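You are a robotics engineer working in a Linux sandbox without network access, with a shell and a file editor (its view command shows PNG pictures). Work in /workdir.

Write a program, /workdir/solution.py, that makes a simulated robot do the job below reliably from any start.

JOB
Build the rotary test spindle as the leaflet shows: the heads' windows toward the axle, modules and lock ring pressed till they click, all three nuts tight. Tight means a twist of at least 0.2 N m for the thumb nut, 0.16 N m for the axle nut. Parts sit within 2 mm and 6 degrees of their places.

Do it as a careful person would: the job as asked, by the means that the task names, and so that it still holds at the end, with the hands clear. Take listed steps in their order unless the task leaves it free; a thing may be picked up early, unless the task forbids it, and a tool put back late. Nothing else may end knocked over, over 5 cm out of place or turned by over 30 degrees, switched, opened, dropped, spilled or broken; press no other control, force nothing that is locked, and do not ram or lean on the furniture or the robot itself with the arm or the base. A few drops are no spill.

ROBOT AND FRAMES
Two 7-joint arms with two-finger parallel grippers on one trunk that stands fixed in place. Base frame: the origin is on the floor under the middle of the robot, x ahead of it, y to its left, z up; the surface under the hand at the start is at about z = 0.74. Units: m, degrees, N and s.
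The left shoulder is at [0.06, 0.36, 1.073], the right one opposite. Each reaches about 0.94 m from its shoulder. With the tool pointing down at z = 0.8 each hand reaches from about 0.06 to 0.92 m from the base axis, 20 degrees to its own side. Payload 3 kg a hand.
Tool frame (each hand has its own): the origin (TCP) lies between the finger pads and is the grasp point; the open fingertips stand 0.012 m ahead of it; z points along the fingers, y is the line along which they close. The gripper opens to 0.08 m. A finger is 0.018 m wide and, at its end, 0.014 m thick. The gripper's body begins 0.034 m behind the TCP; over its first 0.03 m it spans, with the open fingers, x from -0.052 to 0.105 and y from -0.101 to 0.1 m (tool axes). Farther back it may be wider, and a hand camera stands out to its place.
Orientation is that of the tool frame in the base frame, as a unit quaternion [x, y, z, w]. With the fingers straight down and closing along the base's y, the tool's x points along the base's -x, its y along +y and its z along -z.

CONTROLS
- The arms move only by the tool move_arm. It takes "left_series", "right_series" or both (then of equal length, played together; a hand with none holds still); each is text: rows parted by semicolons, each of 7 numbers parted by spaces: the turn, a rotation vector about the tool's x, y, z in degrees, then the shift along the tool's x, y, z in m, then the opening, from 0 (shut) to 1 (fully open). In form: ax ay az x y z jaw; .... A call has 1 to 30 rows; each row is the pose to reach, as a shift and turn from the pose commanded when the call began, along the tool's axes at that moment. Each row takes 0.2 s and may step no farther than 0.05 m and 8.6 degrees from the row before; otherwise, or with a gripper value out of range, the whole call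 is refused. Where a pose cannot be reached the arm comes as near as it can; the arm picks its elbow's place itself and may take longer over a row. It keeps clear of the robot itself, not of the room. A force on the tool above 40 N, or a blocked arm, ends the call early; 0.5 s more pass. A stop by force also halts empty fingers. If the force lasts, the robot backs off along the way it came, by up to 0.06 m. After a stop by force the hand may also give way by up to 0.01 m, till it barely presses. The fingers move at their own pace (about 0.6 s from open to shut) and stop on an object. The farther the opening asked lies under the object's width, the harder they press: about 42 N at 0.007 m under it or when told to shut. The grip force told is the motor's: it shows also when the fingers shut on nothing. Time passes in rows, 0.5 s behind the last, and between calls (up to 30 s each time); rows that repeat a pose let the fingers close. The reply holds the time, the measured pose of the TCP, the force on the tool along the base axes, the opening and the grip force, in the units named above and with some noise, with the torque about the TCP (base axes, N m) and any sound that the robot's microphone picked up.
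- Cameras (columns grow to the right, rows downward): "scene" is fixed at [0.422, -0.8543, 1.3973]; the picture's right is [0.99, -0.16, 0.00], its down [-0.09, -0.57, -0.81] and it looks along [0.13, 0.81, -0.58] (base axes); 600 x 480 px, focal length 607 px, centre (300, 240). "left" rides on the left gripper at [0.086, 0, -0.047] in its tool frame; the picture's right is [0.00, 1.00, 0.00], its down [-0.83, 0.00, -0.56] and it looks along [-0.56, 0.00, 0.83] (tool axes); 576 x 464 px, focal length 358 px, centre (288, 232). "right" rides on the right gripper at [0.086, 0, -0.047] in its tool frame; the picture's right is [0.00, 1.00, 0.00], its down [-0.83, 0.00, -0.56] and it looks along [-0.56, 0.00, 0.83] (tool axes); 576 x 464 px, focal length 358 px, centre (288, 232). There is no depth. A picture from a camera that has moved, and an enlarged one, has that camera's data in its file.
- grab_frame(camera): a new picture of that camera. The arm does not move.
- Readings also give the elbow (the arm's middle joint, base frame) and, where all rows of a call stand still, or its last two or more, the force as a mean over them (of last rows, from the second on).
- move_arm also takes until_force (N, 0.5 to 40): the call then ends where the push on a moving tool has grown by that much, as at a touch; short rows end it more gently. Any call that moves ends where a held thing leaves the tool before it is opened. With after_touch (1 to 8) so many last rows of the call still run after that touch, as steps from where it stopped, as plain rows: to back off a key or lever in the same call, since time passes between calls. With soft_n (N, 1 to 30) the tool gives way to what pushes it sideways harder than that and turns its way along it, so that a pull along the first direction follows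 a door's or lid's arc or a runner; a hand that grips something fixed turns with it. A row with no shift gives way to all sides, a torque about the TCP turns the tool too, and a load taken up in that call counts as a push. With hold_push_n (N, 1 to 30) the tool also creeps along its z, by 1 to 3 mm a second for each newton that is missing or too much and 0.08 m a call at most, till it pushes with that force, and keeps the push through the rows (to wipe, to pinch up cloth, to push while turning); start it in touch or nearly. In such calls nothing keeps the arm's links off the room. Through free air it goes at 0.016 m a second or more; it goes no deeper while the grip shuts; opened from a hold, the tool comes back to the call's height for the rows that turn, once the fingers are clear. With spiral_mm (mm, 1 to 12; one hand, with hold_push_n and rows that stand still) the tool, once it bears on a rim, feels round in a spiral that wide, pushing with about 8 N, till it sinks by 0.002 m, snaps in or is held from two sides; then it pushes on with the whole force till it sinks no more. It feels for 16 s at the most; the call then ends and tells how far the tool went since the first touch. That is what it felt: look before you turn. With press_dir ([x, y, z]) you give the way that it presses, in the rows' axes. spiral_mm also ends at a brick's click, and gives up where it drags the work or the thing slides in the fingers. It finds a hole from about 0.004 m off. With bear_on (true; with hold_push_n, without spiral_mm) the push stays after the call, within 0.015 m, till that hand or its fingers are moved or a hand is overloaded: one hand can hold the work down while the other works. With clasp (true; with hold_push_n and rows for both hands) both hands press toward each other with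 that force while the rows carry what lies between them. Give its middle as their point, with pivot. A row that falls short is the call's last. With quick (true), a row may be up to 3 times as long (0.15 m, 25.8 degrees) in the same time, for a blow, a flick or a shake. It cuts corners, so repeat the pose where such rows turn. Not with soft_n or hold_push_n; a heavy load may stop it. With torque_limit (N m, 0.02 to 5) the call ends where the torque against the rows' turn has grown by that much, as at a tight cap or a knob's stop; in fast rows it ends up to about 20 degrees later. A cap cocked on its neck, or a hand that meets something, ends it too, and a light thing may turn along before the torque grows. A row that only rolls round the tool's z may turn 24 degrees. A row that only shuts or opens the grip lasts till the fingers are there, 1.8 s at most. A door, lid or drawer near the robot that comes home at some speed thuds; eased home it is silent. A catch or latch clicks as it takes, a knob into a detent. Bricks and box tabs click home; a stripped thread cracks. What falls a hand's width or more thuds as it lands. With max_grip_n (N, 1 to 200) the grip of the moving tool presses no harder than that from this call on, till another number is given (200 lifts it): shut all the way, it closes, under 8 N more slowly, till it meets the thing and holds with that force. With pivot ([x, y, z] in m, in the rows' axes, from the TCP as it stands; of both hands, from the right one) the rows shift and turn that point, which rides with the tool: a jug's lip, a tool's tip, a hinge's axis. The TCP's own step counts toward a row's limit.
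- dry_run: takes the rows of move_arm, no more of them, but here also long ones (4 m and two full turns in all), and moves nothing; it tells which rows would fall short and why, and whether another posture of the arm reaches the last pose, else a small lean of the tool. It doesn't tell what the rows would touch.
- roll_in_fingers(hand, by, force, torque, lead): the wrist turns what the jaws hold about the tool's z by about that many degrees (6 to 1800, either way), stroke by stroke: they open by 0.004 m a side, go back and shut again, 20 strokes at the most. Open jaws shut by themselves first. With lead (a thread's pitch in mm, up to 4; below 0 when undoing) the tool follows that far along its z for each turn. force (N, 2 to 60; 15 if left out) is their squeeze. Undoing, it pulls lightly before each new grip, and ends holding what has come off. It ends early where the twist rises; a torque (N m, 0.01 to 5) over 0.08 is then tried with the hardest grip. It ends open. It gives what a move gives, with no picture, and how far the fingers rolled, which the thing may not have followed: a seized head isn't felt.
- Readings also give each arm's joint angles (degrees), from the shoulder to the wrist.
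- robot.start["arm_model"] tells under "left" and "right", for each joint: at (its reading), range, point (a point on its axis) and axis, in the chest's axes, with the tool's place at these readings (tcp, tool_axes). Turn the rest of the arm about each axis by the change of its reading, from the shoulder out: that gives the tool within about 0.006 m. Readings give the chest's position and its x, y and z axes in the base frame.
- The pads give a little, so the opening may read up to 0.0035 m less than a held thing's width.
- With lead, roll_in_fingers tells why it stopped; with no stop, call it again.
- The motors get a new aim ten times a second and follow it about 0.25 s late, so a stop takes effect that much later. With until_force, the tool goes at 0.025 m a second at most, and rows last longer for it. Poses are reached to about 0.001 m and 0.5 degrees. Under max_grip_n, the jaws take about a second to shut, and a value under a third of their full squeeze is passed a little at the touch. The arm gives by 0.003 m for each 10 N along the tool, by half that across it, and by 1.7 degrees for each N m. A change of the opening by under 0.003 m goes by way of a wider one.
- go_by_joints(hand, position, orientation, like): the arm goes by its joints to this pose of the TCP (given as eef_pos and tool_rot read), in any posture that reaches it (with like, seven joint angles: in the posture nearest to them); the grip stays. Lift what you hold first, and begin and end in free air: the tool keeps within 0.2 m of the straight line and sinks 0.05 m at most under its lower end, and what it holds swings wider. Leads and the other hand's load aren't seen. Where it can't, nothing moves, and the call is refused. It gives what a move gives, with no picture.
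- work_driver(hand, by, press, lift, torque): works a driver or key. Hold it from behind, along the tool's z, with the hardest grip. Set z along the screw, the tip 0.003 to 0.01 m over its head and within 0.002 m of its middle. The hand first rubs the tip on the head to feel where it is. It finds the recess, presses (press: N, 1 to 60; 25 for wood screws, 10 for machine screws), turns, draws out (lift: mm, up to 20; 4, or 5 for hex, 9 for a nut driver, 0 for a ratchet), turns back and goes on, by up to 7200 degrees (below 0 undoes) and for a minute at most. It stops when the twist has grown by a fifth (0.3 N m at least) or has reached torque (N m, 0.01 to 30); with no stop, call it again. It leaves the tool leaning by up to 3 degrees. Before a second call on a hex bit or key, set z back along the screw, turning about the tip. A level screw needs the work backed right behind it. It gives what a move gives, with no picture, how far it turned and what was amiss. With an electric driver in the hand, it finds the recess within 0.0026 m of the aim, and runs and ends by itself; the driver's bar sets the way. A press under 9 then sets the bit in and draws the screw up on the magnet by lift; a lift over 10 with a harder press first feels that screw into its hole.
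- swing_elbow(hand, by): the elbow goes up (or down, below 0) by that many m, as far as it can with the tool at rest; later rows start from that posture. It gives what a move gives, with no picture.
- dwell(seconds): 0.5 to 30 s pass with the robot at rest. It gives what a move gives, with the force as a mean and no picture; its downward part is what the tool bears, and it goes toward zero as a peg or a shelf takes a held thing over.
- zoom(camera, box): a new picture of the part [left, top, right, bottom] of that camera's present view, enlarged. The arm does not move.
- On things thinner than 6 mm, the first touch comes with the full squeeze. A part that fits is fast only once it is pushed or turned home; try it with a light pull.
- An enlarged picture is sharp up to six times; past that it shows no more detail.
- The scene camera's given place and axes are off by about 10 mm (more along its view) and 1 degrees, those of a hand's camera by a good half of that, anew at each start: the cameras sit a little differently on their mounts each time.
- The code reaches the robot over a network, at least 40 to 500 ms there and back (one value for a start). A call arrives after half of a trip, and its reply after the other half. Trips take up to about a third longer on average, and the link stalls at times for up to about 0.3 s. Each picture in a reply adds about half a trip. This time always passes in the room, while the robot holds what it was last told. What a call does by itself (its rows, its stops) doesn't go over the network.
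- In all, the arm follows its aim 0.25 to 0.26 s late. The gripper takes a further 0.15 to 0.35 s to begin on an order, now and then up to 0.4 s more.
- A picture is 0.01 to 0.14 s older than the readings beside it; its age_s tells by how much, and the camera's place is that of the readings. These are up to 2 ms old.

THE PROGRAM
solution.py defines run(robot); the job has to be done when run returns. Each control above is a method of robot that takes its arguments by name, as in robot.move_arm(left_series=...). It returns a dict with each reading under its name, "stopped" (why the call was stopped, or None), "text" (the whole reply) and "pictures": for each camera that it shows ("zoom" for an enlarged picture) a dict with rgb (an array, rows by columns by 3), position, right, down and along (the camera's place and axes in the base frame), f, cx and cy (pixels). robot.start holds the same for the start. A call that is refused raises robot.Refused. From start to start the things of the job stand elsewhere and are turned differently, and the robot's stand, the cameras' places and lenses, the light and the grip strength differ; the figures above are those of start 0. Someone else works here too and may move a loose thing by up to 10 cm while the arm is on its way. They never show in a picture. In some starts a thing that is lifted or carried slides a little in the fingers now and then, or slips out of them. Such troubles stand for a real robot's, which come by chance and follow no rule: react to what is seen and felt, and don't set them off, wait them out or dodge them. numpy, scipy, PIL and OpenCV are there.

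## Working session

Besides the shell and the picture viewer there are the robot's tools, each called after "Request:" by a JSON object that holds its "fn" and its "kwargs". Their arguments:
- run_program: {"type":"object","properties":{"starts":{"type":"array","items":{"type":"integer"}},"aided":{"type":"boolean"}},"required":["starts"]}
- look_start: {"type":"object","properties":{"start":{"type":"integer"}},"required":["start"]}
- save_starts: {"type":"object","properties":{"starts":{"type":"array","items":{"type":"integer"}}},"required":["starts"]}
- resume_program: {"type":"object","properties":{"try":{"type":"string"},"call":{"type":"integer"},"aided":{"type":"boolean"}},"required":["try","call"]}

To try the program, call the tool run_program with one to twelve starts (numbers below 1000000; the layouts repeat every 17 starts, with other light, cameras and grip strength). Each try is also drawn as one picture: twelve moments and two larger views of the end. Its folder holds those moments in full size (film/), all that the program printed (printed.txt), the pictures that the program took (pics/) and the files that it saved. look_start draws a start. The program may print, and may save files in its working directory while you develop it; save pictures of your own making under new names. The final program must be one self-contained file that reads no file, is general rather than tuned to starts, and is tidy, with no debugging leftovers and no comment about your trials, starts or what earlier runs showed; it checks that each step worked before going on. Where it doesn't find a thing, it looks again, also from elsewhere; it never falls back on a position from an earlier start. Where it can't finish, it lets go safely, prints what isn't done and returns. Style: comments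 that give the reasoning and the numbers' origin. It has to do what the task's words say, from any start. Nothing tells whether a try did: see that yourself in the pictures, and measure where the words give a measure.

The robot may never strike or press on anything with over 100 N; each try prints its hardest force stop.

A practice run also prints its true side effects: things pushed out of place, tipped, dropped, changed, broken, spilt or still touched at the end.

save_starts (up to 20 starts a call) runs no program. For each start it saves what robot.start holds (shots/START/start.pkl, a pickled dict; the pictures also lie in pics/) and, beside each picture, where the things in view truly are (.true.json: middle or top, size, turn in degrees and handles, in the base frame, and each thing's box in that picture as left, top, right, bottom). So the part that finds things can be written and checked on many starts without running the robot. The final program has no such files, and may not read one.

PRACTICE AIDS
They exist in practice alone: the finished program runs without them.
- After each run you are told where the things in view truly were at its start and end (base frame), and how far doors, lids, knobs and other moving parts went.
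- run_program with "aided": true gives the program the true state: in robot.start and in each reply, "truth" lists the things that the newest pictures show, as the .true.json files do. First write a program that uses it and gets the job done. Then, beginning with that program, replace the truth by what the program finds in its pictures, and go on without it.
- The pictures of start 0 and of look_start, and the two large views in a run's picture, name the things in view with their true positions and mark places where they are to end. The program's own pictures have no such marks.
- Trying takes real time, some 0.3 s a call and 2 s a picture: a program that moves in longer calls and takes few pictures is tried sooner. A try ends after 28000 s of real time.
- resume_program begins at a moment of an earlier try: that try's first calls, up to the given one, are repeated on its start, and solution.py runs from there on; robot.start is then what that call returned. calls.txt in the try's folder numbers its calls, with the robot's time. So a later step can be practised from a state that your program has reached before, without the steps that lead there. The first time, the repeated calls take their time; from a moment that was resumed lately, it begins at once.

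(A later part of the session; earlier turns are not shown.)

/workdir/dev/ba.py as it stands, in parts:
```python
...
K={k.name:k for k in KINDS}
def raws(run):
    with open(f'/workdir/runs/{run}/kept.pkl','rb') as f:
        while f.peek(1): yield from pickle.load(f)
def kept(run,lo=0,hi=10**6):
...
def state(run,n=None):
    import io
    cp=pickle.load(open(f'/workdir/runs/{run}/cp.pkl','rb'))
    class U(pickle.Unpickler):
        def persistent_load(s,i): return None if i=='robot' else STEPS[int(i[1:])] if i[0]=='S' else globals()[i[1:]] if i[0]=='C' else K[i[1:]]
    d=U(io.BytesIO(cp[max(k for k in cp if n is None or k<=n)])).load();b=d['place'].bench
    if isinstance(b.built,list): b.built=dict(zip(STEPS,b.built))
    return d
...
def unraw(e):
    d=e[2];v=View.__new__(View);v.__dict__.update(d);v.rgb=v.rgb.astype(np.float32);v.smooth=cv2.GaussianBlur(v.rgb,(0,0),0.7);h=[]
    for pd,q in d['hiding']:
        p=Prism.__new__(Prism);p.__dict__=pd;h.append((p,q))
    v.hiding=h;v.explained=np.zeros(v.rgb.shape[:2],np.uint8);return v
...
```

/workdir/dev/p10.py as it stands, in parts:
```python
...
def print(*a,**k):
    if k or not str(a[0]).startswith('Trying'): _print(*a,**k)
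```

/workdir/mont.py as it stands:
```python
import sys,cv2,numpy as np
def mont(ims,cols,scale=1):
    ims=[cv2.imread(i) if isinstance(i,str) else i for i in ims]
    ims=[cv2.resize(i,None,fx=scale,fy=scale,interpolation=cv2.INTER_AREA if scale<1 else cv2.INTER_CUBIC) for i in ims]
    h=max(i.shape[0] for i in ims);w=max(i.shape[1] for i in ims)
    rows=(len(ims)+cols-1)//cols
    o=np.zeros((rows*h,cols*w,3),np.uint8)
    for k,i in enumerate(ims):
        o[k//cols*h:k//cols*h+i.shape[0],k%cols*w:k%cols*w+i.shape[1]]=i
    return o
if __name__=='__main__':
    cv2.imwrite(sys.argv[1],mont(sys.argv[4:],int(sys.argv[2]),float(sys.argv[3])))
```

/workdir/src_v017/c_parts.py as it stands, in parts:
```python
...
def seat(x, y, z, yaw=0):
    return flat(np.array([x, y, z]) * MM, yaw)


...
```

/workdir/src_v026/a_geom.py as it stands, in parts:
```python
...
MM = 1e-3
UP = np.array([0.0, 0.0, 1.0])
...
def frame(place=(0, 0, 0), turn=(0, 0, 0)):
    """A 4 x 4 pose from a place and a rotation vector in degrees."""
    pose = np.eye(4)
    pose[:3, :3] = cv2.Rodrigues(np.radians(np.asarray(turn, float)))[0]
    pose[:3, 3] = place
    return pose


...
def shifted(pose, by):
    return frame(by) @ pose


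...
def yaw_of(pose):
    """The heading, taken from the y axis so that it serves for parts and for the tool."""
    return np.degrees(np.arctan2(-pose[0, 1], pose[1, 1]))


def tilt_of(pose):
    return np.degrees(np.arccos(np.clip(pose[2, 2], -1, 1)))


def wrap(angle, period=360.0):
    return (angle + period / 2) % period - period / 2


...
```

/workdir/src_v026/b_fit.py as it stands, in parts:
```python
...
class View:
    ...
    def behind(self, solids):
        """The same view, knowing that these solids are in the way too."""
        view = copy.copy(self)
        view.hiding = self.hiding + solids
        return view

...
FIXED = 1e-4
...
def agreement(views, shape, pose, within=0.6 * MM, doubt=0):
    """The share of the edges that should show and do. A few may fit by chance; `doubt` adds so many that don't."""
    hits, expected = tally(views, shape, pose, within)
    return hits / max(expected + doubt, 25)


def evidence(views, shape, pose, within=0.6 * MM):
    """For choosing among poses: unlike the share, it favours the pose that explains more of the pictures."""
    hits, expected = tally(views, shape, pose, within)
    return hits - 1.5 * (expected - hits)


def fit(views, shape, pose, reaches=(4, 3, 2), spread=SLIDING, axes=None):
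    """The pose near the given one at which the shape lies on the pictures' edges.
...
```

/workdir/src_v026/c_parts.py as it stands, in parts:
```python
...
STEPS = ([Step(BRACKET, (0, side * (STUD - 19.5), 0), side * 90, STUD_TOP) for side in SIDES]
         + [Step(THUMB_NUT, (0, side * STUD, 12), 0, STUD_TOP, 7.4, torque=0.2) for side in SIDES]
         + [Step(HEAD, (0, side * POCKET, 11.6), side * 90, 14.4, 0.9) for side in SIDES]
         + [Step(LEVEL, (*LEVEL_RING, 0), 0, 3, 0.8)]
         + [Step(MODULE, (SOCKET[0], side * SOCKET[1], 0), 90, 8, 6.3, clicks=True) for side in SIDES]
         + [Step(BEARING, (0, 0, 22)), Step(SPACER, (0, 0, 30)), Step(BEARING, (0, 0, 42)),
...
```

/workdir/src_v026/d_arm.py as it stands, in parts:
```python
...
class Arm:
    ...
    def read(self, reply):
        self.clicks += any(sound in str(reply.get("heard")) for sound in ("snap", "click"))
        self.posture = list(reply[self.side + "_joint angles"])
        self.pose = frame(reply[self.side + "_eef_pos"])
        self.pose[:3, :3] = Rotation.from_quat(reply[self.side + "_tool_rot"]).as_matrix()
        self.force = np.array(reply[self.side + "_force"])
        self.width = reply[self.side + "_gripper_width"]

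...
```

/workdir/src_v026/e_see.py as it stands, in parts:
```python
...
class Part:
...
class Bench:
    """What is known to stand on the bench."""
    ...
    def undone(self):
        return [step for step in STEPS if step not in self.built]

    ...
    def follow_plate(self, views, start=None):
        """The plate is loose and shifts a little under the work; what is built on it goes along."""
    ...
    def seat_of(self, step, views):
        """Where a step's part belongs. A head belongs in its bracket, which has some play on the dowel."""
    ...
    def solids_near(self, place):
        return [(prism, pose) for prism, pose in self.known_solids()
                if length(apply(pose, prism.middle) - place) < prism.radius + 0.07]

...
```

View /workdir/v/a.jpg

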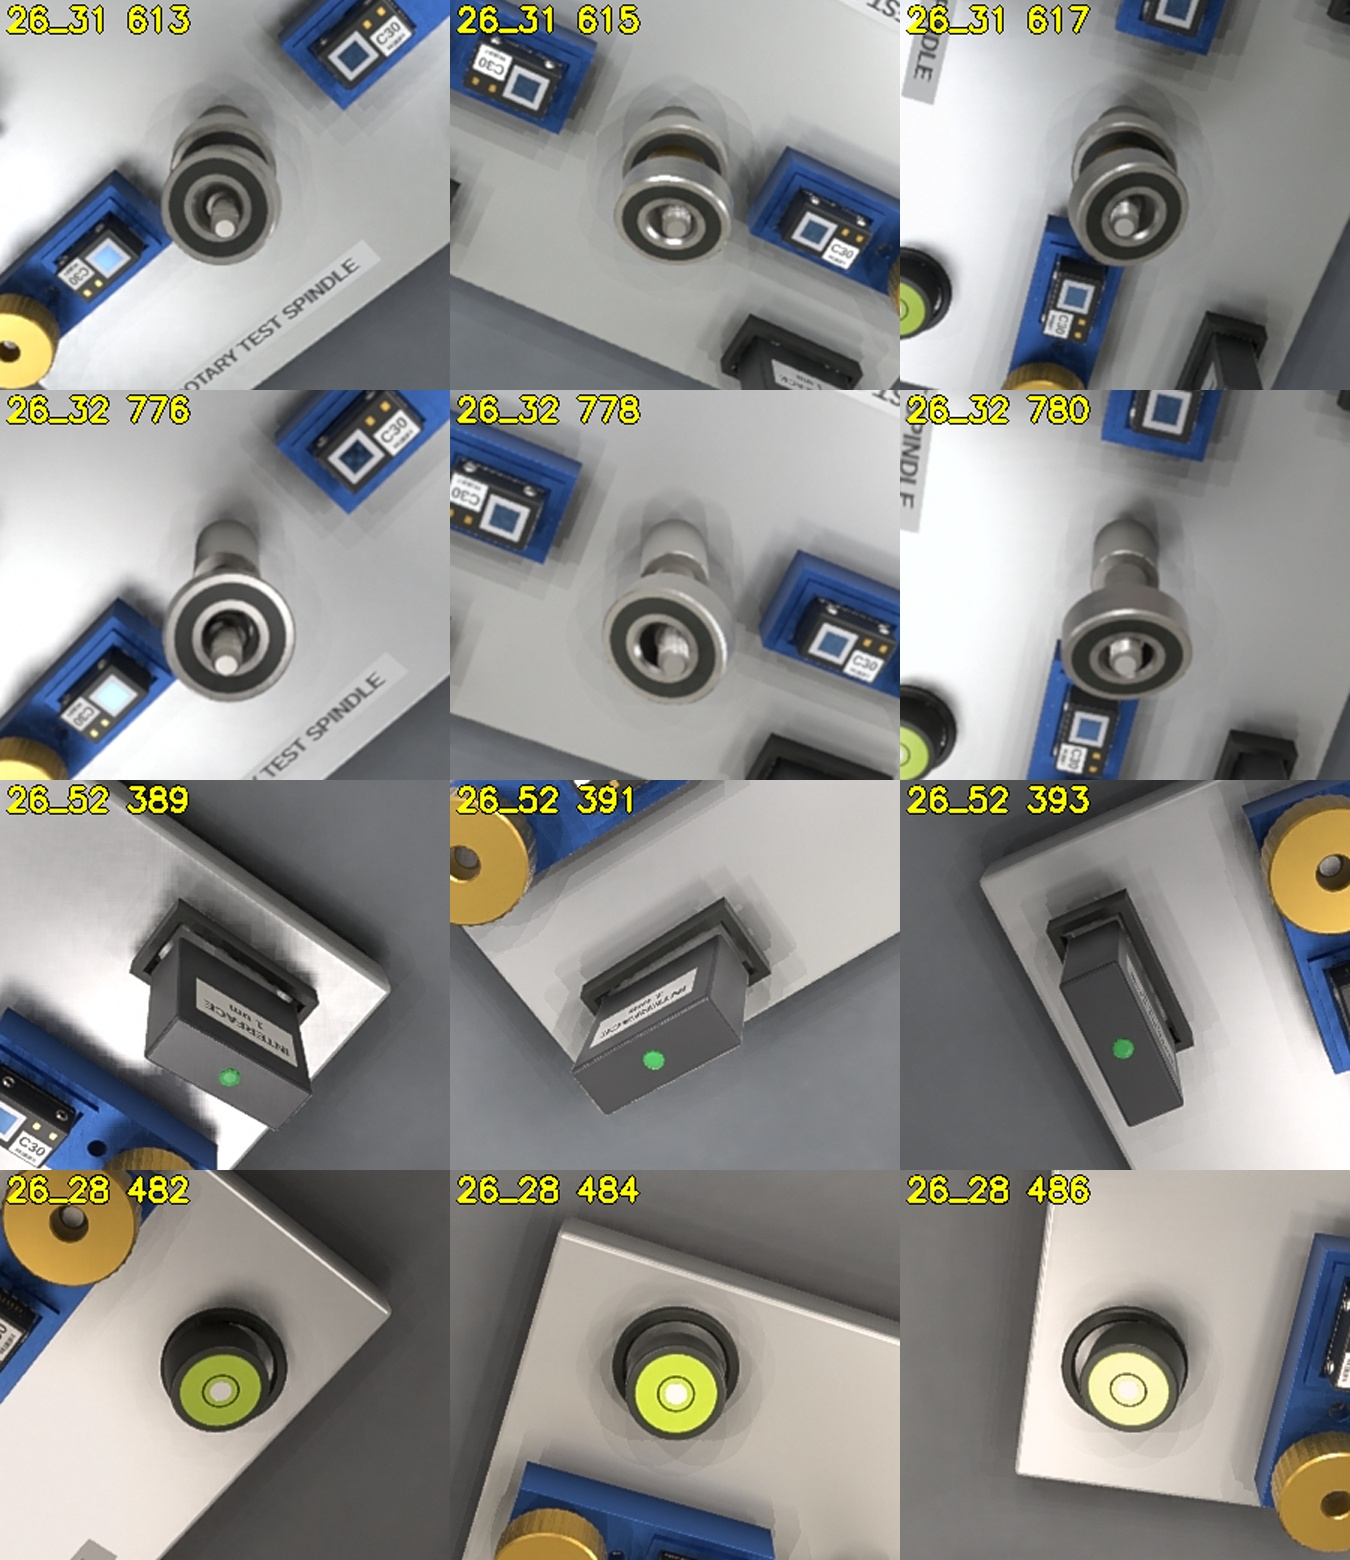

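```bash
cd /workdir; awk '/^36[89] /{p=1} /^388 /{p=0} p' runs/026_start52/log.txt | sed 's/ q=\[[^]]*\]//; s/ T=\[[^]]*\]//' | cut -c1-260; cat src/d_arm.py
```

```text
368 move_arm left=6:0 0 0 0 0 0 0 hold_push_n=16 press_dir=[-0.0, 0.0, 1.0] -> t=736.5 p=[657.6,96.3,783.9] yaw=-89.2 z=[-0.2,0.2] F=[-8.0,6.0,15.0] w=11.6 g=30.8  heard: snap
   # pressed [ 0.07 -0.01 -0.19] [-8.  6. 15.]
369 move_arm left=3:0 0 0 0 0 0 0 -> t=737.9 p=[657.6,96.3,783.9] yaw=-89.2 z=[-0.2,0.2] F=[-7.3,6.8,14.5] w=11.5 g=30.5  
370 move_arm left=1:0 0 0 1.032 -1.086 -4.35 0 -> t=739.0 p=[657.6,96.3,783.9] yaw=-89.4 z=[-0.1,0.1] F=[-2.1,1.2,4.9] w=11.5 g=31.1  
371 move_arm left=1:0 0 0 0 0 0 0.275 -> t=740.8 p=[657.5,96.3,784.0] yaw=-89.4 z=[-0.1,0.1] F=[0.3,-0.1,-0.6] w=22.4 g=0.2  
372 move_arm left=4:-0 -0 -0 0.02 -0.002 -50 0.275 -> t=742.5 p=[656.9,95.8,830.7] yaw=-89.4 z=[-0.2,-0.0] F=[0.0,-0.1,0.8] w=22.4 g=0.1  
373 grab_frame camera=left ->   
   # plate [-0.01 -0.04] [607.98  29.89] 0.48 0.94
   # built [-0.02  0.   -0.58] 0.87
   # ===== interface module checkpoint 373
374 move_arm left=15:0.01081 -0.03522 -105.2 144.4 -5.858 -17.47 0.525 -> t=746.9 p=[649.2,240.2,848.1] yaw=15.7 z=[0.0,-0.1] F=[-0.4,0.1,-0.1] w=42.3 g=0.0  
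375 grab_frame camera=left ->   
   # seen interface module 0.96 [-0.09 -0.1  -0.  ] [649.38 241.3  744.3 ] 16.58
376 move_arm left=4:-0.006923 -0.00065 -0.8419 0.106 -0.038 49.86 0.275 -> t=749.1 p=[649.8,240.4,796.7] yaw=16.4 z=[-0.1,-0.0] F=[-0.3,-0.3,-0.2] w=22.4 g=0.2  
377 zoom camera=left box=[158.657, 205.944, 416.285, 413.478] ->   
   # seen interface module 0.96 [-0.54  0.14  0.  ] [648.84 241.44 744.3 ] 16.40
378 move_arm left=14:-0.007361 -0.01022 0.1715 0.506 0.385 26.23 0.275 until_force=4 -> t=753.3 p=[648.6,241.7,771.8] yaw=16.4 z=[0.0,0.0] F=[-0.5,0.8,-0.6] w=22.4 g=0.0  
379 move_arm left=1:0 0 0 0 0 0 0 -> t=754.7 p=[648.6,241.6,772.1] yaw=16.4 z=[-0.1,-0.0] F=[-0.6,0.3,0.2] w=11.1 g=31.2  
380 zoom camera=left box=[144.263, 242.06, 419.774, 464.0] ->   
   # held [-0.52 -0.11 27.69] 0.80 width 11.10 left lean 0.00
381 move_arm left=4:0 -0 -0 0 0 -10 0 until_force=5 -> t=756.8 p=[649.2,240.9,781.6] yaw=16.4 z=[-0.1,-0.0] F=[-0.2,0.3,-0.4] w=11.1 g=30.4  
382 move_arm left=19:-0.08421 0.09875 105.9 68.7 -268.1 -45.33 0 -> t=761.5 p=[658.9,-35.7,827.3] yaw=-89.6 z=[-0.0,0.3] F=[-0.2,0.5,0.6] w=0.1 g=21.7  
   # TROUBLE the interface module has slipped out of the fingers
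383 move_arm left=3:0 0 0 0 0 0 0 -> t=762.5 p=[658.9,-35.8,827.5] yaw=-89.6 z=[-0.0,0.3] F=[0.4,-0.5,-0.9] w=0.1 g=22.3 STOP stopped in row 1 (left hand): the held thing left the tool; the commanded pose is now the measured one
   # TROUBLE stopped in row 1 (left hand): the held thing left the tool; the commanded pose is now the measured one
384 move_arm left=3:0 0 0 0 0 0 0 -> t=764.0 p=[658.9,-35.8,827.5] yaw=-89.6 z=[-0.0,0.3] F=[0.7,-0.6,-1.2] w=0.1 g=22.2  
385 move_arm left=1:0 0 0 -0.093 0.104 0.359 0 -> t=765.0 p=[658.9,-35.8,827.5] yaw=-89.6 z=[-0.0,0.3] F=[0.6,-0.6,-0.2] w=0.1 g=22.3  
386 move_arm left=1:0 0 0 0 0 0 0.07625 -> t=766.4 p=[658.8,-35.9,827.1] yaw=-89.6 z=[-0.0,0.3] F=[0.9,-0.6,-0.6] w=6.1 g=0.1  
387 move_arm left=3:0 -0 -0 0.131 0 -23.16 0.07625 -> t=767.9 p=[658.3,-36.2,850.5] yaw=-89.6 z=[-0.0,0.3] F=[-0.3,-0.2,-0.2] w=6.1 g=0.0  


# ------------------------------------------------------------------------- the hand
# Its sizes, in mm and in the tool frame, are from the data sheet and from pictures of one hand by the other.

OPEN, FINGER_WIDTH = 0.08, 0.018
TIPS = 0.0123       # the fingertips touch this far ahead of the TCP


def finger_prisms(opening):
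    """Both fingers: the pad with its backing, then the shank that slants outward."""
    half = opening / MM / 2
    return [prism for side in SIDES for prism in (
        Prism(rectangle(18, 14.5, 0, side * (half + 7.25)), -6.5, TIPS / MM),
        Prism(rectangle(20, 11, 0, side * (half + 14)), -14, -6.5),
        Prism(rectangle(21, 15.5, 0, side * (half + 18.5)), -35, -14))]


def box_points(xs, ys, zs, spacing):
    """Points all over a box's faces."""
    lines = [np.linspace(low, high, int(np.ceil((high - low) / spacing)) + 1) for low, high in (xs, ys, zs)]
    points = np.stack(np.meshgrid(*lines), axis=-1).reshape(-1, 3)
    return points[np.any((points == points.min(axis=0)) | (points == points.max(axis=0)), axis=1)] * MM


FINGER_POINTS = np.concatenate([box_points(*zip(prism.corners.min(axis=0) / MM, prism.corners.max(axis=0) / MM), 3)
                                for prism in finger_prisms(0)[:3]])
HAND_POINTS = np.concatenate([box_points((-21, 21), (-102, 102), (-35, -35), 5),        # the body's underside
                              box_points((-22, 22), (-102, 102), (-125, -35), 12),      # the body
                              box_points((-53, -22), (-24, 24), (-84, -42), 6),         # the box on its back
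                              box_points((74, 110), (-14, 14), (-85, -49), 6),          # the camera
                              box_points((22, 74), (-8, 8), (-100, -70), 8),            # its strut
                              box_points((-44, 75), (-75, 75), (-150, -110), 25),       # the wrist and its handle
                              box_points((-46, 46), (-46, 46), (-260, -150), 25)])


def finger_points(opening):
    one = FINGER_POINTS + (0, opening / 2, 0)
    return np.concatenate([one, one * (1, -1, 1)])


class Fingertips(Shape):
    """The open fingers' ends as their own camera sees them: a dark pad and its light backing each."""

    def __init__(self):
        patches = [marking(rectangle(15.3, wide, -2.4, side * (OPEN / MM / 2 + middle)), 8.8, change)[:42:2]
                   for side in SIDES for wide, middle, change in ((9.5, 4.75, DARK_INSIDE), (5, 12, LIGHT_INSIDE))]
        super().__init__([moved(patch, frame(turn=(0, 90, 0))) for patch in patches], [])

    def visible(self, view, pose, clipped=True):
        return self.edges


FINGERTIPS = Fingertips()


# ------------------------------------------------------------------------- one arm

class Trouble(Exception):
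    """A step did not work out; it may be tried again."""


def tool_angles(pose):
    """A tool pose as a heading and, after it, a lean (a level rotation vector), both in degrees."""
    axis = np.cross(-UP, pose[:3, 2])
    lean = unit(axis) * np.degrees(np.arctan2(length(axis), -pose[2, 2]))
    return yaw_of(frame(turn=-lean) @ pose), lean


class Aim:
    """The commanded pose, from which a call's rows count. The robot doesn't tell it.

    The joints move in steps, so a reading scatters round it by 0.5 mm and 0.2 degrees. It is
    therefore carried on from call to call, and readings in free air correct it as in a Kalman filter.
    """

    SCATTER = np.diag([0.5] * 3 + [0.2] * 3) ** 2

    def __init__(self, pose):
        self.pose, self.doubt = pose, self.SCATTER.copy()

    def go(self, pose):
        lever = np.eye(6)
        lever[:3, 3:] = np.cross(np.radians(np.eye(3)), (pose[:3, 3] - self.pose[:3, 3]) / MM).T
        self.pose, self.doubt = pose, lever @ self.doubt @ lever.T + 0.002 * self.SCATTER

    def stop(self, goal, reading):
        """After a stop it lies on the row's line, as far along as the tool got."""
        way = unit(goal[:3, 3] - self.pose[:3, 3])
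        self.go(shifted(self.pose, way * (way @ (reading[:3, 3] - self.pose[:3, 3]))))
        self.doubt[:3, :3] += np.outer(way, way)

    def sink(self, z):
        """After a push only its height is new."""
        self.pose = at_height(self.pose, z)
        self.doubt[2, 2] += 1

    def correct(self, reading, travelled=0.0):
        """After a long way the reading's place scatters up to three times as much."""
        scatter = self.SCATTER * ([min(1 + travelled / 0.1, 3) ** 2] * 3 + [1] * 3)
        miss = np.r_[(reading[:3, 3] - self.pose[:3, 3]) / MM, turn_of(reading @ inverse(self.pose))]
        weight = np.linalg.inv(self.doubt + scatter)
        if miss @ weight @ miss > 40:       # far beyond the scatter: the track is lost
            self.pose, self.doubt = reading, scatter
            return
        change = self.doubt @ weight @ miss
        self.pose = shifted(turned(self.pose, change[3:]), change[:3] * MM)
        self.doubt = self.doubt - self.doubt @ weight @ self.doubt


class Arm:
    STEP, TURN = 0.045, 8.0     # a row may go 0.05 m and 8.6 degrees
    GIVE = np.array([0.15, 0.15, 0.3]) * MM     # for each newton, with the tool pointing down

    def __init__(self, robot, side):
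        self.robot, self.side = robot, side
        self.sign = 1 if side == "left" else -1
        self.shoulder = np.add(robot.start["chest position"], robot.start["arm_model"][side]["point"][0])
        self.rest = pointing_down((0.40, 0.46 * self.sign, 1.03), 0, -12)
        self.mount = CAMERA
        self.opening = OPEN
        self.clicks = 0
        self.mishaps = []
        self.read(robot.start)
        self.first_posture = self.posture
        self.aim = Aim(self.pose)
        self.told_errors = []
        first = robot.start["pictures"][side]
        self.focal, self.centre = first["f"], np.array([first["cx"], first["cy"]])

    def read(self, reply):
        self.clicks += any(sound in str(reply.get("heard")) for sound in ("snap", "click"))
        self.posture = list(reply[self.side + "_joint angles"])
        self.pose = frame(reply[self.side + "_eef_pos"])
        self.pose[:3, :3] = Rotation.from_quat(reply[self.side + "_tool_rot"]).as_matrix()
        self.force = np.array(reply[self.side + "_force"])
        self.width = reply[self.side + "_gripper_width"]

    @property
    def unloaded(self):
        """Where the tool would be without the force on it."""
        return shifted(self.pose, -self.GIVE * self.force)

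    def look(self, at=None, radius=0.0):
        """A picture from this hand's camera, enlarged round a place if one is given."""
        if at is None:
            picture = self.robot.grab_frame(camera=self.side)["pictures"][self.side]
        else:
            seen = apply(inverse(self.pose @ self.mount), at)
            half = self.centre * np.clip(radius * self.focal / seen[2] / self.centre[1], 1 / 5, 1)
            middle = np.clip(self.centre + seen[:2] * self.focal / seen[2], half, 2 * self.centre - half)
            box = np.r_[middle - half, middle + half].round(3).tolist()
            picture = self.robot.zoom(camera=self.side, box=box)["pictures"]["zoom"]
        # The camera's data and the tool's reading differ by a constant shift and turn, and each has
        # 0.15 mm of noise of its own; once the constant is taken out, their mean is better than either.
        told, read = told_camera(picture), self.pose @ CAMERA
        self.told_errors.append(np.r_[(told - read)[:3, 3], turn_of(told @ inverse(read))])
        half = (self.told_errors[-1] - np.median(self.told_errors, axis=0)) / 2
        camera = shifted(turned(read, half[3:]), half[:3])
        view = View(picture, camera @ inverse(CAMERA), self.mount)
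        view.hiding = [(finger, view.tool) for finger in finger_prisms(self.width)]
        return view

    def bearing(self, place):
        return np.degrees(np.arctan2(place[1] - self.shoulder[1], place[0] - self.shoulder[0]))

    def wrist_turn(self, pose):
        """How far the last joint is from the middle of its range, which is 164 degrees either way."""
        wrist = apply(pose, (0, 0, -0.207))
        return wrap(tool_angles(pose)[0] - self.bearing(wrist) + 45 * self.sign)

    def stretch(self, pose):
        """From shoulder to wrist, which lies 0.207 m behind the TCP and 0.088 m beside the tool's axis."""
        to_axis = apply(pose, (0, 0, -0.207)) - self.shoulder
        along = to_axis @ pose[:3, 2]
        return np.hypot(along, length(to_axis - along * pose[:3, 2]) - 0.088)

    def reaches(self, pose):
        """Whether the pose leaves some room (fully stretched, the arm measures 0.719 m) and keeps off the other arm."""
        return 0.24 < self.stretch(pose) < 0.708 and abs(self.wrist_turn(pose)) < 152 and pose[1, 3] * self.sign > -0.27

    def strain(self, pose):
        """A cost for being near the arm's limits."""
        return (self.wrist_turn(pose) / 130) ** 2 + (self.stretch(pose) / 0.68) ** 6

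    def mishaps_near(self, pose):
        """How often things went wrong with the tool in about this pose, so that another is tried."""
        return sum(apart(pose, other) < 0.09 and length(turn_of(inverse(pose) @ other)) < 20 for other in self.mishaps)

    def between(self, start, goal, step=STEP, at_least=1):
        """Poses, a row apart, on the straight way; the heading goes round the way that the wrist allows."""
        (yaw, lean), (goal_yaw, goal_lean) = tool_angles(start), tool_angles(goal)
        by_wrist = self.wrist_turn(goal) - self.wrist_turn(start)
        turn = wrap(goal_yaw - yaw)
        if abs(turn) > 12:
            turn = by_wrist + wrap(turn - by_wrist)
        shift = goal[:3, 3] - start[:3, 3]
        count = int(np.ceil(max(length(shift) / step, (abs(turn) + length(goal_lean - lean)) / self.TURN, at_least)))
        return [frame(start[:3, 3] + share * shift, lean + share * (goal_lean - lean))
                @ pointing_down((0, 0, 0), yaw + share * turn) for share in np.arange(1, count + 1) / count]

    def way(self, goals, step=STEP):
        """Rows through the goals; each corner is held for a row, or the lagging arm would cut it."""
        poses = [self.aim.pose]
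        for goal in goals:
            if not np.allclose(goal, poses[-1], atol=1e-5):
                poses += self.between(poses[-1], goal, step) + [goal]
        return poses[1:-1] or poses

    def send(self, poses, **options):
        """One call that takes the tool through these poses; tells whether it ended at a limit given to it."""
        steps = [inverse(self.aim.pose) @ pose for pose in poses]
        rows = [np.r_[turn_of(step), step[:3, 3], self.opening / OPEN] for step in steps]
        series = "; ".join(" ".join(f"{number:.6f}" for number in row) for row in rows)
        try:
            reply = self.robot.move_arm(**{self.side + "_series": series}, **options)
        except self.robot.Refused as refusal:
            raise Trouble(f"a move was refused: {refusal}") from refusal
        self.read(reply)
        reason = reply["stopped"]
        if not reason:
            self.aim.go(poses[-1])
        elif "as much as was asked" in reason:
            self.aim.stop(poses[-1], self.pose)
        else:
            self.aim = Aim(self.pose)
            if "torque grew" not in reason:
                raise Trouble(reason)
        return bool(reason)

    def move(self, *goals, step=STEP):
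        """Goes through free air by way of the goals."""
        poses = [self.aim.pose] + self.way(goals, step)
        # The faster it comes, the farther off its aim it sticks; so the last row is split up to slow it down.
        while apart(*poses[-2:]) > 5 * MM:
            poses[-1:] = self.between(*poses[-2:], at_least=3)[1:]
        for first in range(1, len(poses), 30):
            self.send(poses[first:first + 30])
        self.aim.correct(self.pose, apart(poses[0], poses[-1]))
        if apart(self.pose, goals[-1]) > 0.012 or length(turn_of(inverse(self.pose) @ goals[-1])) > 4:
            raise Trouble(f"the {self.side} arm fell short of its goal")

    def feel(self, goal, force=3.0, step=3 * MM):
        """Goes slowly toward the goal; tells whether it met something on the way."""
        met = self.send(self.way([goal], max(step, apart(goal, self.aim.pose) / 29)), until_force=force)
        if not met and length(self.force) < 2:
            self.aim.correct(self.pose)
        return met

    def push(self, force, poses):
        """Goes through the poses while it pushes straight down with this force."""
        down = (inverse(self.aim.pose)[:3, :3] @ -UP).round(5).tolist()
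        self.send(poses, hold_push_n=force, press_dir=down)
        self.aim.sink(self.unloaded[2, 3])

    def rub(self, middle, radius, force=4.0):
        """One light turn round a level place, out to this radius and back."""
        angles = np.linspace(0, 2.5 * np.pi, 14)
        radii = radius * np.clip(np.minimum(angles, angles[::-1]) / (0.3 * np.pi), 0, 1)
        places = middle + radii[:, None] * np.column_stack([np.cos(angles), np.sin(angles)])
        self.push(force, [shifted(self.aim.pose, (*(place - self.aim.pose[:2, 3]), 0)) for place in places])

    def relax(self):
        """Gives way to the force on the tool, so that nothing springs when the fingers open."""
        self.send([self.aim.pose] * 3)
        self.send([shifted(self.aim.pose, self.GIVE * self.force)])

    def rolled(self, to, pace, lead=0.0):
        """Poses, `pace` degrees apart, that roll the tool till the wrist's turn is `to`; it advances `lead` a turn."""
        by = self.wrist_turn(self.aim.pose) - to
        angles = np.linspace(0, by, int(abs(by) / pace) + 2)[1:]
        return [self.aim.pose @ flat(UP * lead * angle / 360, angle) for angle in angles]

    def set_fingers(self, opening):
        self.opening = min(opening, OPEN)
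        self.send([self.aim.pose])

    @property
    def twisted(self):
        """Over many moves the elbow drifts aside, ever faster, till joints come to their ends."""
        return abs(self.posture[2]) > 24

    def untwist(self):
        orientation = Rotation.from_matrix(self.rest[:3, :3]).as_quat().tolist()
        try:
            self.read(self.robot.go_by_joints(hand=self.side, position=self.rest[:3, 3].tolist(),
                                              orientation=orientation, like=self.first_posture))
        except self.robot.Refused:
            return
        self.aim = Aim(self.pose)
```

```bash
cd /workdir; cat src/a_geom.py | sed -n 1,91p; cat dev/t32.py; cat dev/mk.py
```

```text
"""Builds the rotary test spindle, step by step as its leaflet shows.

The hand cameras are measured on the base plate, and all parts are found by fitting their edges to the
pictures. Each part is then looked at closely, taken, measured in the fingers, lowered onto its seat by
feel, pressed or screwed home, and checked there. After a mishap the bench is mapped anew, and the part is
taken up again from wherever it has got to.
"""
import copy
import functools
import itertools

import cv2
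import numpy as np
from scipy.spatial.transform import Rotation

MM = 1e-3
UP = np.array([0.0, 0.0, 1.0])
SIDES = (1, -1)


# ------------------------------------------------------------------------- frames

def frame(place=(0, 0, 0), turn=(0, 0, 0)):
    """A 4 x 4 pose from a place and a rotation vector in degrees."""
    pose = np.eye(4)
    pose[:3, :3] = cv2.Rodrigues(np.radians(np.asarray(turn, float)))[0]
    pose[:3, 3] = place
    return pose


def flat(place, yaw=0.0):
    return frame(place, (0, 0, yaw))


def inverse(pose):
    back = np.eye(4)
    back[:3, :3] = pose[:3, :3].T
    back[:3, 3] = -pose[:3, :3].T @ pose[:3, 3]
    return back


def apply(pose, points):
    return np.asarray(points, float) @ pose[:3, :3].T + pose[:3, 3]


def shifted(pose, by):
    return frame(by) @ pose


def at_height(pose, z):
    return shifted(pose, UP * (z - pose[2, 3]))


def turned(pose, turn, about=None):
    """The pose turned by a rotation vector in the base frame, about a point or its own origin."""
    about = pose[:3, 3] if about is None else about
    return frame(about, turn) @ shifted(pose, -about)


def apart(pose, other):
    return length(pose[:3, 3] - other[:3, 3])


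def turn_of(pose):
    return Rotation.from_matrix(pose[:3, :3]).as_rotvec(degrees=True)


def yaw_of(pose):
    """The heading, taken from the y axis so that it serves for parts and for the tool."""
    return np.degrees(np.arctan2(-pose[0, 1], pose[1, 1]))


def tilt_of(pose):
    return np.degrees(np.arccos(np.clip(pose[2, 2], -1, 1)))


def wrap(angle, period=360.0):
    return (angle + period / 2) % period - period / 2


def length(vectors):
    return np.linalg.norm(vectors, axis=-1)


def unit(vectors):
    return vectors / np.maximum(length(vectors), 1e-12)[..., None]


def pointing_down(place, yaw=0.0, lean=0.0):
    """A tool pose. Yaw 0 has the camera on the robot's side; a lean swings the fingers away from it."""
    return flat(place, yaw) @ frame(turn=(0, 180 - lean, 0))
exec(open('/workdir/dev/ba.py').read())
import re,os
out=[]
for d in sorted(glob.glob('runs/%s_*'%sys.argv[1])):
    run=d[5:];close=[r for r in raws(run) if r[1]=='close'];cps=sorted(pickle.load(open(d+'/cp.pkl','rb')));prev=0
    for l in open(d+'/log.txt'):
        if l[0]!=' ':
            n=int(l.split()[0]);continue
        m=re.match(r'   # recognised (.*) \[(.*)\] (\S+) \S+ (\S+)',l)
        if m:
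            raw=[r for r in close if prev<r[0]<=n];b=state(run,min([c for c in cps if c>=n] or [n]))['place'].bench;old=np.array(m[2].split(),float)*MM
            vs=[unraw(r) for r in raw];place=np.mean([v.on_plane(v.size/2,b.z+b.LYING) for v in vs],axis=0)
            out.append((run,n,m[1],place,b.plate,b.trays,b.leaflet,[(p.kind.name,p.pose) for p in b.loose if not(p.kind.name==m[1] and length(p.middle-place)<0.07)]+[(p.kind.name,p.pose) for p in b.built.values()],raw,old,float(m[3]),float(m[4])))
        prev=n
pickle.dump(out,open('dev/rec%s.pkl'%sys.argv[1],'wb'));print(len(out))
# mk.py [rundir call]: dev build, optionally with a saved state
import sys,glob,pickle,base64,zlib
s=''.join(open(f).read() for f in sorted(glob.glob('/workdir/src/[a-z]_*.py')))
if len(sys.argv)>2:
    s+='\n_CALL=%s\n_STATE=%r\n'%(sys.argv[2],base64.b64encode(zlib.compress(pickle.load(open(f'/workdir/runs/{sys.argv[1]}/cp.pkl','rb'))[int(sys.argv[2])])))
if len(sys.argv) in(2,4): s+=open(sys.argv[-1]).read()
s+=open('/workdir/dev/wrap.py').read()
compile(s,'solution.py','exec');open('/workdir/solution.py','w').write(s)
```

```bash
cd /workdir; cat > dev/t41.py <<'E'
# set of multi-view seat checks
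exec(open('/workdir/dev/ba.py').read())
import os
out=[]
for d in sorted(sum((glob.glob('runs/%s_*'%a) for a in sys.argv[1:]),[])):
    run=d[5:]
    if not os.path.exists(d+'/kept.pkl'): continue
    close=[]
    for r in raws(run):
        if r[1]=='close': close.append(r)
        elif r[1]=='built' and close and close[-1][0]==r[0]:
            try: b=state(run,r[0]-1)['place'].bench
            except Exception as e: print(run,e);break
            out.append((run,r[0],b.plate,[(p.kind.name,p.pose) for p in b.loose if p.kind is not b.undone[0].kind],[(STEPS.index(s),p.pose) for s,p in b.built.items()],close[-3:]));close=[]
        else: close=[]
pickle.dump(out,open('dev/seat.pkl','wb'));print(len(out))
E
python3 dev/t41.py 025 026
cat > dev/t42.py <<'E'
exec(open('/workdir/dev/ba.py').read())
QUIET=True
def cases(idx=()):
    for i,(run,n,plate,loose,built,raw) in enumerate(pickle.load(open('dev/seat.pkl','rb'))):
        if idx and i not in idx: continue
        b=Bench(plate);b.loose=[Part(K[k],p) for k,p in loose];b.built={STEPS[i]:Part(STEPS[i].kind,p) for i,p in built}
        vs=[unraw(r) for r in raw];b.follow_plate(vs)
        yield i,run,n,b,vs
if __name__=='__main__' and sys.argv[0].endswith('t42.py'):
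  for i,run,n,b,vs in cases([int(a) for a in sys.argv[1:]]):
    step=b.undone[0];shape,seat=step.kind.shape,b.seat_of(step,vs)
    views=[v.behind(b.solids_near(seat[:3,3])) for v in vs];t=time.time()
    spread=(0.3,0.3,3,FIXED,FIXED,3 if step.kind.period else FIXED)
    up=max([fit(views,shape,shifted(seat,UP*h),(5,3,2),spread) for h in np.arange(0,step.depth+2*MM,2*MM)],key=lambda p:evidence(views,shape,p))
    fr=max([fit(views,shape,s,(12,8,5,3,2),(5,5,5,10,10,10 if step.kind.period else FIXED),frame(Part(step.kind,s).middle)) for h in np.arange(0,step.depth+4*MM,2*MM) for s in [shifted(seat,UP*h)]],key=lambda p:evidence(views,shape,p))
    def d(p): return '%s t%4.1f y%5.1f a%.2f e%4d'%(' '.join('%5.1f'%x for x in (Part(step.kind,p).middle-Part(step.kind,seat).middle)/MM),tilt_of(p),wrap(yaw_of(p)-yaw_of(seat)),agreement(views,shape,p),evidence(views,shape,p))
    print('%2d %s %4d %-8s'%(i,run[1:3]+run[9:],n,step.kind.name.split()[-1]),d(up),'|',d(fr),'%.1fs'%(time.time()-t),flush=True)
E
python3 dev/t42.py
```

```text
88
 0 2517  282 head       0.5  -0.3  -2.1 t 0.0 y -0.2 a0.22 e-576 |  -0.4  -0.2  -2.8 t23.1 y -2.1 a0.28 e-459 0.3s
 1 2517  430 level     -0.1  -0.1  -2.3 t 0.0 y  0.0 a0.31 e-276 |  -0.3  -0.0  -1.9 t13.6 y  0.7 a0.34 e-248 0.3s
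 2 2517  760 disc      -0.0   0.1   3.3 t 0.0 y -0.0 a0.40 e-216 |   0.3  -0.3  -2.1 t 1.5 y  0.0 a0.41 e-176 2.7s
 3 2520  398 head      -0.1   0.5   3.0 t 0.0 y  1.4 a0.30 e-471 |  -0.8  -1.9   5.7 t28.4 y  2.1 a0.37 e-402 0.4s
 4 2521  378 module    -0.1   0.3   5.4 t 0.0 y  0.6 a0.20 e-303 |   2.8   3.2  -0.0 t17.8 y -0.7 a0.25 e-294 0.3s
 5 2523  515 spacer    -0.0  -0.0   1.7 t 0.0 y -0.0 a0.02 e-247 |  -1.3   3.4   6.3 t 6.2 y  0.1 a0.09 e-214 1.2s
 6 2529  530 module    -0.4   0.2   0.8 t 0.0 y -0.6 a0.23 e-239 |   2.4  -0.2  -4.4 t 6.2 y -0.7 a0.40 e-133 0.4s
 7 2530   62 bracket    0.3  -0.1  -1.6 t 0.0 y  0.7 a0.04 e-460 |   1.3   1.4  -1.0 t 1.0 y -3.4 a0.09 e-447 0.7s
 8 2536  463 module     0.1  -0.0  -0.2 t 0.0 y -0.0 a0.36 e-163 |   0.8  -0.4  -0.2 t 3.9 y -0.7 a0.35 e-189 0.3s
 9 2619  273 nut        0.1  -0.1  -1.2 t 0.0 y  0.0 a0.92 e 214 |   0.1  -0.1  -1.1 t 1.4 y -0.0 a0.94 e 226 0.4s
10 2619  327 head      -0.2  -0.1   0.6 t 0.0 y -0.2 a0.94 e 523 |  -0.2  -0.1   0.6 t 0.4 y -0.2 a0.94 e 525 0.3s
11 2619  417 module     0.0   0.1   0.0 t 0.0 y -0.8 a0.92 e 235 |   0.1  -0.0  -0.0 t 0.7 y -0.5 a0.92 e 240 0.4s
12 2619  429 module     0.2   0.1  -1.5 t 0.0 y  0.7 a0.95 e 258 |   0.3   0.1  -1.5 t 0.6 y  0.5 a0.95 e 263 0.4s
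13 2619  480 module     0.4   0.7   1.4 t 0.0 y  1.5 a0.48 e -70 |   0.2  -0.7   1.7 t13.6 y -0.3 a0.93 e 197 0.3s
14 2619  601 spacer     0.2   0.0   0.0 t 0.0 y -0.0 a0.81 e  43 |  -0.1  -0.2   0.0 t 4.8 y  0.1 a0.75 e  38 1.2s
15 2619  628 bearing   -0.0  -0.2  -1.3 t 0.0 y -0.0 a0.99 e 407 |  -0.0  -0.2  -1.2 t 0.9 y -0.0 a0.99 e 409 1.0s
16 2619  774 nut       -0.2  -0.1  -0.8 t 0.0 y -0.0 a0.87 e 186 |  -0.2  -0.1  -0.7 t 0.9 y -0.0 a0.88 e 191 0.5s
17 2625   70 bracket    1.0   0.3   5.5 t 0.0 y -2.0 a0.43 e-156 |  -0.0  -0.5  10.9 t15.0 y -0.0 a0.98 e 386 0.7s
18 2625  187 nut        0.1   0.1   6.1 t 0.0 y  0.0 a0.93 e 219 |   0.2   0.1   6.3 t 1.3 y  0.0 a0.87 e 179 0.4s
19 2625  349 head      -0.1  -0.0   0.6 t 0.0 y -0.5 a0.94 e 530 |  -0.1  -0.0   0.6 t 0.2 y -0.5 a0.94 e 530 0.3s
20 2625  435 module    -0.4   0.2   2.7 t 0.0 y  0.6 a0.31 e-219 |  -0.3   2.3   2.7 t 0.9 y -0.1 a0.31 e-217 0.4s
21 2625  563 bearing   -0.1  -0.0   0.5 t 0.0 y  0.0 a0.91 e 264 |  -0.0  -0.1   0.5 t 0.8 y -0.0 a0.91 e 267 1.8s
22 2625  630 hub        0.2   0.4  -0.1 t 0.0 y  0.0 a0.87 e 427 |   0.2   0.4  -0.1 t 0.1 y  0.0 a0.88 e 432 2.8s
23 2625  786 nut       -0.0   0.1   0.8 t 0.0 y -0.0 a0.98 e 261 |  -0.0   0.1   0.8 t 0.2 y  0.0 a0.98 e 263 0.6s
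24 2626   62 bracket    0.1  -0.1  -1.4 t 0.0 y -0.6 a0.05 e-455 |   1.5   0.4  -5.9 t 5.0 y  6.6 a0.04 e-433 0.6s
25 2626  137 bracket    0.4  -0.2   0.3 t 0.0 y  3.1 a0.82 e 188 |   0.4  -0.2   0.3 t 0.1 y  3.1 a0.82 e 183 0.8s
26 2626  263 nut       -0.0  -0.1   5.8 t 0.0 y  0.0 a0.93 e 219 |   0.0  -0.0   5.8 t 1.6 y  0.0 a0.95 e 229 0.4s
27 2626  380 head       0.0  -0.0   0.0 t 0.0 y  0.1 a0.97 e 562 |   0.0  -0.1   0.0 t 0.8 y  0.0 a0.97 e 569 0.4s
28 2626  408 level      0.4   0.0  -0.3 t 0.0 y -0.0 a0.87 e 266 |   0.4   0.1  -0.3 t 1.1 y  0.0 a0.87 e 271 0.3s
29 2626  506 spacer     0.1   0.1  -0.2 t 0.0 y -0.0 a0.90 e  60 |   0.4   0.1  -0.1 t 4.2 y -0.0 a0.90 e  61 1.4s
30 2626  552 hub       -0.1  -0.1  -0.4 t 0.0 y -0.0 a0.85 e 386 |  -0.1  -0.2  -0.4 t 0.3 y -0.0 a0.83 e 360 2.8s
31 2626  600 ring      -0.5  -0.3   0.1 t 0.0 y -0.0 a0.93 e 210 |  -0.6  -0.4   0.5 t 1.9 y  0.0 a0.85 e 157 1.5s
32 2626  611 ring      -0.5  -0.5   0.4 t 0.0 y -0.0 a0.92 e 205 |  -0.6  -0.4   0.7 t 2.1 y  0.0 a0.85 e 160 1.5s
33 2627   68 bracket    1.2   1.0   5.0 t 0.0 y -1.0 a0.44 e-143 |   0.1  -0.7  10.4 t18.0 y  2.0 a0.94 e 372 0.7s
34 2627  182 nut       -0.1   0.1   5.9 t 0.0 y -0.0 a0.95 e 234 |  -0.1   0.2   5.9 t 1.3 y -0.0 a0.95 e 229 0.4s
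35 2627  393 head      -0.2  -0.1   0.5 t 0.0 y  0.0 a0.96 e 563 |  -0.3  -0.2   0.5 t 0.7 y -0.1 a0.95 e 548 0.3s
36 2627  483 module    -0.0   0.1   7.5 t 0.0 y  0.0 a0.89 e 280 |   0.0  -0.0   7.6 t 1.1 y  0.2 a0.92 e 287 0.3s
37 2627  566 spacer     0.2   0.0  -0.1 t 0.0 y  0.0 a0.84 e  49 |   0.3   0.2  -0.3 t 4.5 y  0.0 a0.88 e  56 1.1s
38 2627  633 hub        0.2  -0.1  -0.3 t 0.0 y  0.0 a0.89 e 460 |   0.3  -0.2  -0.3 t 0.4 y -0.0 a0.90 e 463 2.9s
39 2627  729 nut       -0.0  -0.0   2.1 t 0.0 y  0.0 a0.92 e 223 |  -0.0  -0.1   2.2 t 0.8 y -0.0 a0.94 e 233 0.6s
40 2628  243 nut       -0.0   0.1  -0.2 t 0.0 y  0.0 a0.97 e 246 |   0.0   0.1  -0.2 t 2.1 y  0.0 a0.95 e 234 0.4s
41 2628  381 nut       -0.0   0.1   1.0 t 0.0 y  0.0 a0.91 e 201 |  -0.0   0.1   1.0 t 0.9 y  0.0 a0.92 e 214 0.5s
42 2628  486 level      1.1   0.4   1.6 t 0.0 y  0.0 a0.75 e 164 |   1.6   0.5   1.6 t 9.5 y  0.2 a0.88 e 333 0.3s
43 2628  514 module    -0.9   0.8   7.3 t 0.0 y  1.6 a0.89 e 224 |  -0.6   0.6   7.5 t 2.7 y  1.6 a0.95 e 300 0.4s
44 2628  659 hub       -0.1   0.2  -0.6 t 0.0 y  0.0 a0.87 e 423 |  -0.1   0.2  -0.6 t 0.2 y -0.0 a0.87 e 427 2.9s
45 2628  704 ring       0.2  -0.8   0.8 t 0.0 y  0.0 a0.92 e 204 |   0.3  -0.9   0.8 t 1.5 y -0.0 a0.87 e 170 1.5s
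46 2628  746 nut       -0.2   0.1   5.6 t 0.0 y  0.0 a0.96 e 246 |  -0.1   0.1   5.6 t 0.7 y  0.0 a0.94 e 236 0.6s
47 2630  289 nut        0.0  -0.1   5.5 t 0.0 y  0.0 a0.91 e 204 |   0.0  -0.1   5.6 t 0.7 y  0.0 a0.92 e 214 0.4s
48 2630  441 module    -0.3   0.0   7.1 t 0.0 y  0.1 a0.90 e 231 |  -0.1   0.1   7.1 t 0.9 y -0.1 a0.91 e 236 0.3s
49 2630  564 spacer     0.0  -0.0   0.9 t 0.0 y -0.0 a0.01 e-247 |  -0.3   3.8  -1.9 t 3.8 y -0.0 a0.20 e -87 1.1s
50 2630  631 spacer     0.1   0.1  -0.3 t 0.0 y -0.0 a0.78 e  36 |   0.3  -0.0   0.2 t 2.1 y  0.0 a0.81 e  43 1.2s
51 2630  698 disc      -0.6  -0.5  -0.1 t 0.0 y -0.0 a0.85 e 254 |  -0.6  -0.5  -0.0 t 0.2 y -0.0 a0.85 e 258 2.6s
52 2631   93 bracket   -0.2  -0.1   0.5 t 0.0 y  2.2 a0.90 e 248 |  -0.1  -0.1   0.5 t 0.9 y  2.1 a0.88 e 237 0.9s
53 2631  161 nut        0.0   0.0  -0.3 t 0.0 y -0.0 a0.95 e 231 |   0.0   0.1  -0.3 t 2.1 y  0.0 a0.94 e 226 0.5s
54 2631  403 head       0.1  -0.2   0.6 t 0.0 y -0.5 a0.94 e 523 |   0.2  -0.3   0.7 t 1.1 y -0.5 a0.94 e 518 0.4s
55 2631  452 module     0.3  -0.3   1.1 t 0.0 y -3.5 a0.49 e -82 |   0.1   1.9   3.2 t14.1 y -0.0 a0.94 e 281 0.4s
56 2631  567 bearing    0.1   0.1  -0.0 t 0.0 y  0.0 a0.92 e 280 |  -0.0   0.1  -0.0 t 1.3 y -0.0 a0.92 e 280 1.9s
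57 2631  617 bearing    1.4   0.2   2.7 t 0.0 y  0.0 a0.56 e -46 |   1.1  -0.0   3.3 t18.2 y -0.0 a0.90 e 329 1.0s
58 2631  628 bearing    1.2   0.2   3.0 t 0.0 y -0.0 a0.50 e-113 |   1.1   0.0   3.4 t18.2 y  0.0 a0.89 e 313 1.0s
59 2632  164 bracket    0.7   0.7   3.1 t 0.0 y  0.3 a0.37 e-196 |   0.4   3.4  11.9 t22.5 y  0.1 a0.96 e 387 0.8s
60 2632  303 nut       -0.0   0.1   0.1 t 0.0 y -0.0 a0.97 e 244 |  -0.0   0.1   0.1 t 1.6 y  0.0 a0.96 e 236 0.4s
61 2632  488 module     0.1   0.1   2.9 t 0.0 y  0.2 a0.30 e-228 |  -1.7   0.4  -1.6 t 4.3 y  0.4 a0.29 e-228 0.4s
62 2632  592 module     0.6   0.2   0.2 t 0.0 y -1.6 a0.24 e-218 |   0.8   1.7  -0.9 t 5.1 y  0.9 a0.27 e-209 0.3s
63 2632  634 module     0.8   0.0  -0.1 t 0.0 y -1.2 a0.24 e-215 |   0.9   1.4  -0.8 t 5.1 y  0.4 a0.26 e-212 0.4s
64 2632  780 bearing    0.2  -1.1  22.4 t 0.0 y  0.0 a0.45 e-160 |   0.4  -1.0  23.2 t18.6 y -1.1 a0.90 e 321 1.9s
65 2632  994 hub       -0.6   0.1  28.3 t 0.0 y  0.0 a0.26 e-541 |   1.3   0.1  -3.9 t 7.5 y -0.2 a0.33 e-331 2.9s
66 2632 1041 hub        0.8   0.1   1.0 t 0.0 y -0.0 a0.26 e-535 |   1.1  -0.2  -3.8 t 7.3 y -0.2 a0.33 e-336 3.0s
67 2632 1311 hub        0.0  -0.1  18.4 t 0.0 y  0.0 a0.23 e-577 |   0.8   0.9  20.6 t 3.8 y -0.0 a0.25 e-545 2.9s
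68 2632 1322 hub        0.4   0.0  18.7 t 0.0 y  0.0 a0.24 e-559 |   0.1   0.4  19.1 t 1.6 y -0.0 a0.26 e-536 2.8s
69 2632 1378 hub       -0.2  -0.2  31.6 t 0.0 y  0.0 a0.23 e-587 |   1.1  -1.0  17.6 t 2.2 y  0.0 a0.25 e-550 2.8s
70 2632 1387 hub        0.5   0.4  19.6 t 0.0 y  0.0 a0.23 e-585 |   0.6   0.8  19.3 t 1.2 y -0.0 a0.26 e-536 2.8s
71 2632 1433 hub        0.1   0.6  19.5 t 0.0 y  0.0 a0.22 e-593 |   0.5  -0.4  18.6 t 2.1 y  0.0 a0.24 e-566 3.0s
72 2632 1483 hub        0.3  -0.2  18.3 t 0.0 y  0.0 a0.21 e-613 |   0.5   0.9  18.8 t 2.3 y -0.0 a0.27 e-521 2.9s
73 2632 1492 hub        0.2   0.0  21.2 t 0.0 y  0.0 a0.22 e-589 |  -2.5   0.0  -2.3 t 4.5 y -0.1 a0.24 e-562 3.1s
74 2632 1542 hub        0.1   0.1  18.2 t 0.0 y  0.0 a0.23 e-584 |  -2.4  -0.0  -2.7 t 4.4 y -0.0 a0.25 e-499 2.9s
75 2632 1551 hub       -0.0  -0.1  19.3 t 0.0 y  0.0 a0.23 e-587 |   0.2   1.0  19.7 t 2.6 y -0.0 a0.25 e-545 2.9s
76 2632 1602 hub        0.4   0.1  18.6 t 0.0 y  0.0 a0.23 e-573 |   0.5  -1.9  18.5 t 5.1 y  0.0 a0.28 e-502 3.0s
77 2633  150 nut        0.1   0.1   3.9 t 0.0 y  0.0 a0.97 e 246 |   0.1   0.1   3.9 t 0.9 y  0.0 a0.97 e 244 0.4s
78 2633  226 nut        0.0   0.0   5.8 t 0.0 y  0.0 a0.92 e 214 |   0.0   0.0   5.8 t 0.7 y -0.0 a0.93 e 216 0.5s
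79 2633  320 head       0.2   0.1  -0.3 t 0.0 y  0.2 a0.96 e 549 |   0.2   0.1  -0.3 t 0.6 y  0.2 a0.96 e 552 0.4s
80 2633  411 module    -0.1   0.9   3.3 t 0.0 y  2.1 a0.44 e-123 |  -0.1   6.1   4.0 t18.2 y  0.2 a0.79 e 160 0.4s
81 2633  577 hub        0.1  -0.1  -0.3 t 0.0 y -0.0 a0.85 e 386 |   0.2  -0.2  -0.3 t 0.5 y -0.0 a0.86 e 401 3.1s
82 2633  603 disc       0.8  -0.0   0.2 t 0.0 y  0.0 a0.89 e 286 |   0.8  -0.0   0.2 t 0.3 y -0.0 a0.87 e 277 2.8s
83 2633  686 nut        0.1   0.1   5.9 t 0.0 y -0.0 a0.97 e 258 |   0.1   0.1   5.9 t 0.1 y -0.0 a0.97 e 258 0.7s
84 2652  102 bracket    0.4   0.1  -0.0 t 0.0 y -2.8 a0.84 e 209 |   0.4   0.1  -0.0 t 0.1 y -2.8 a0.85 e 217 0.9s
85 2652  169 nut        0.2   0.1  -0.2 t 0.0 y  0.0 a0.93 e 219 |   0.2   0.1  -0.2 t 1.1 y  0.0 a0.93 e 219 0.4s
86 2652  288 head       0.1  -0.1   0.0 t 0.0 y -0.0 a0.96 e 557 |  -0.0  -0.1   0.0 t 1.2 y  0.0 a0.96 e 557 0.4s
87 2652  393 module     0.1   0.1   2.5 t 0.0 y -1.5 a0.43 e-129 |  -1.2  -1.5   7.3 t 5.9 y -0.3 a0.79 e 168 0.4s
```

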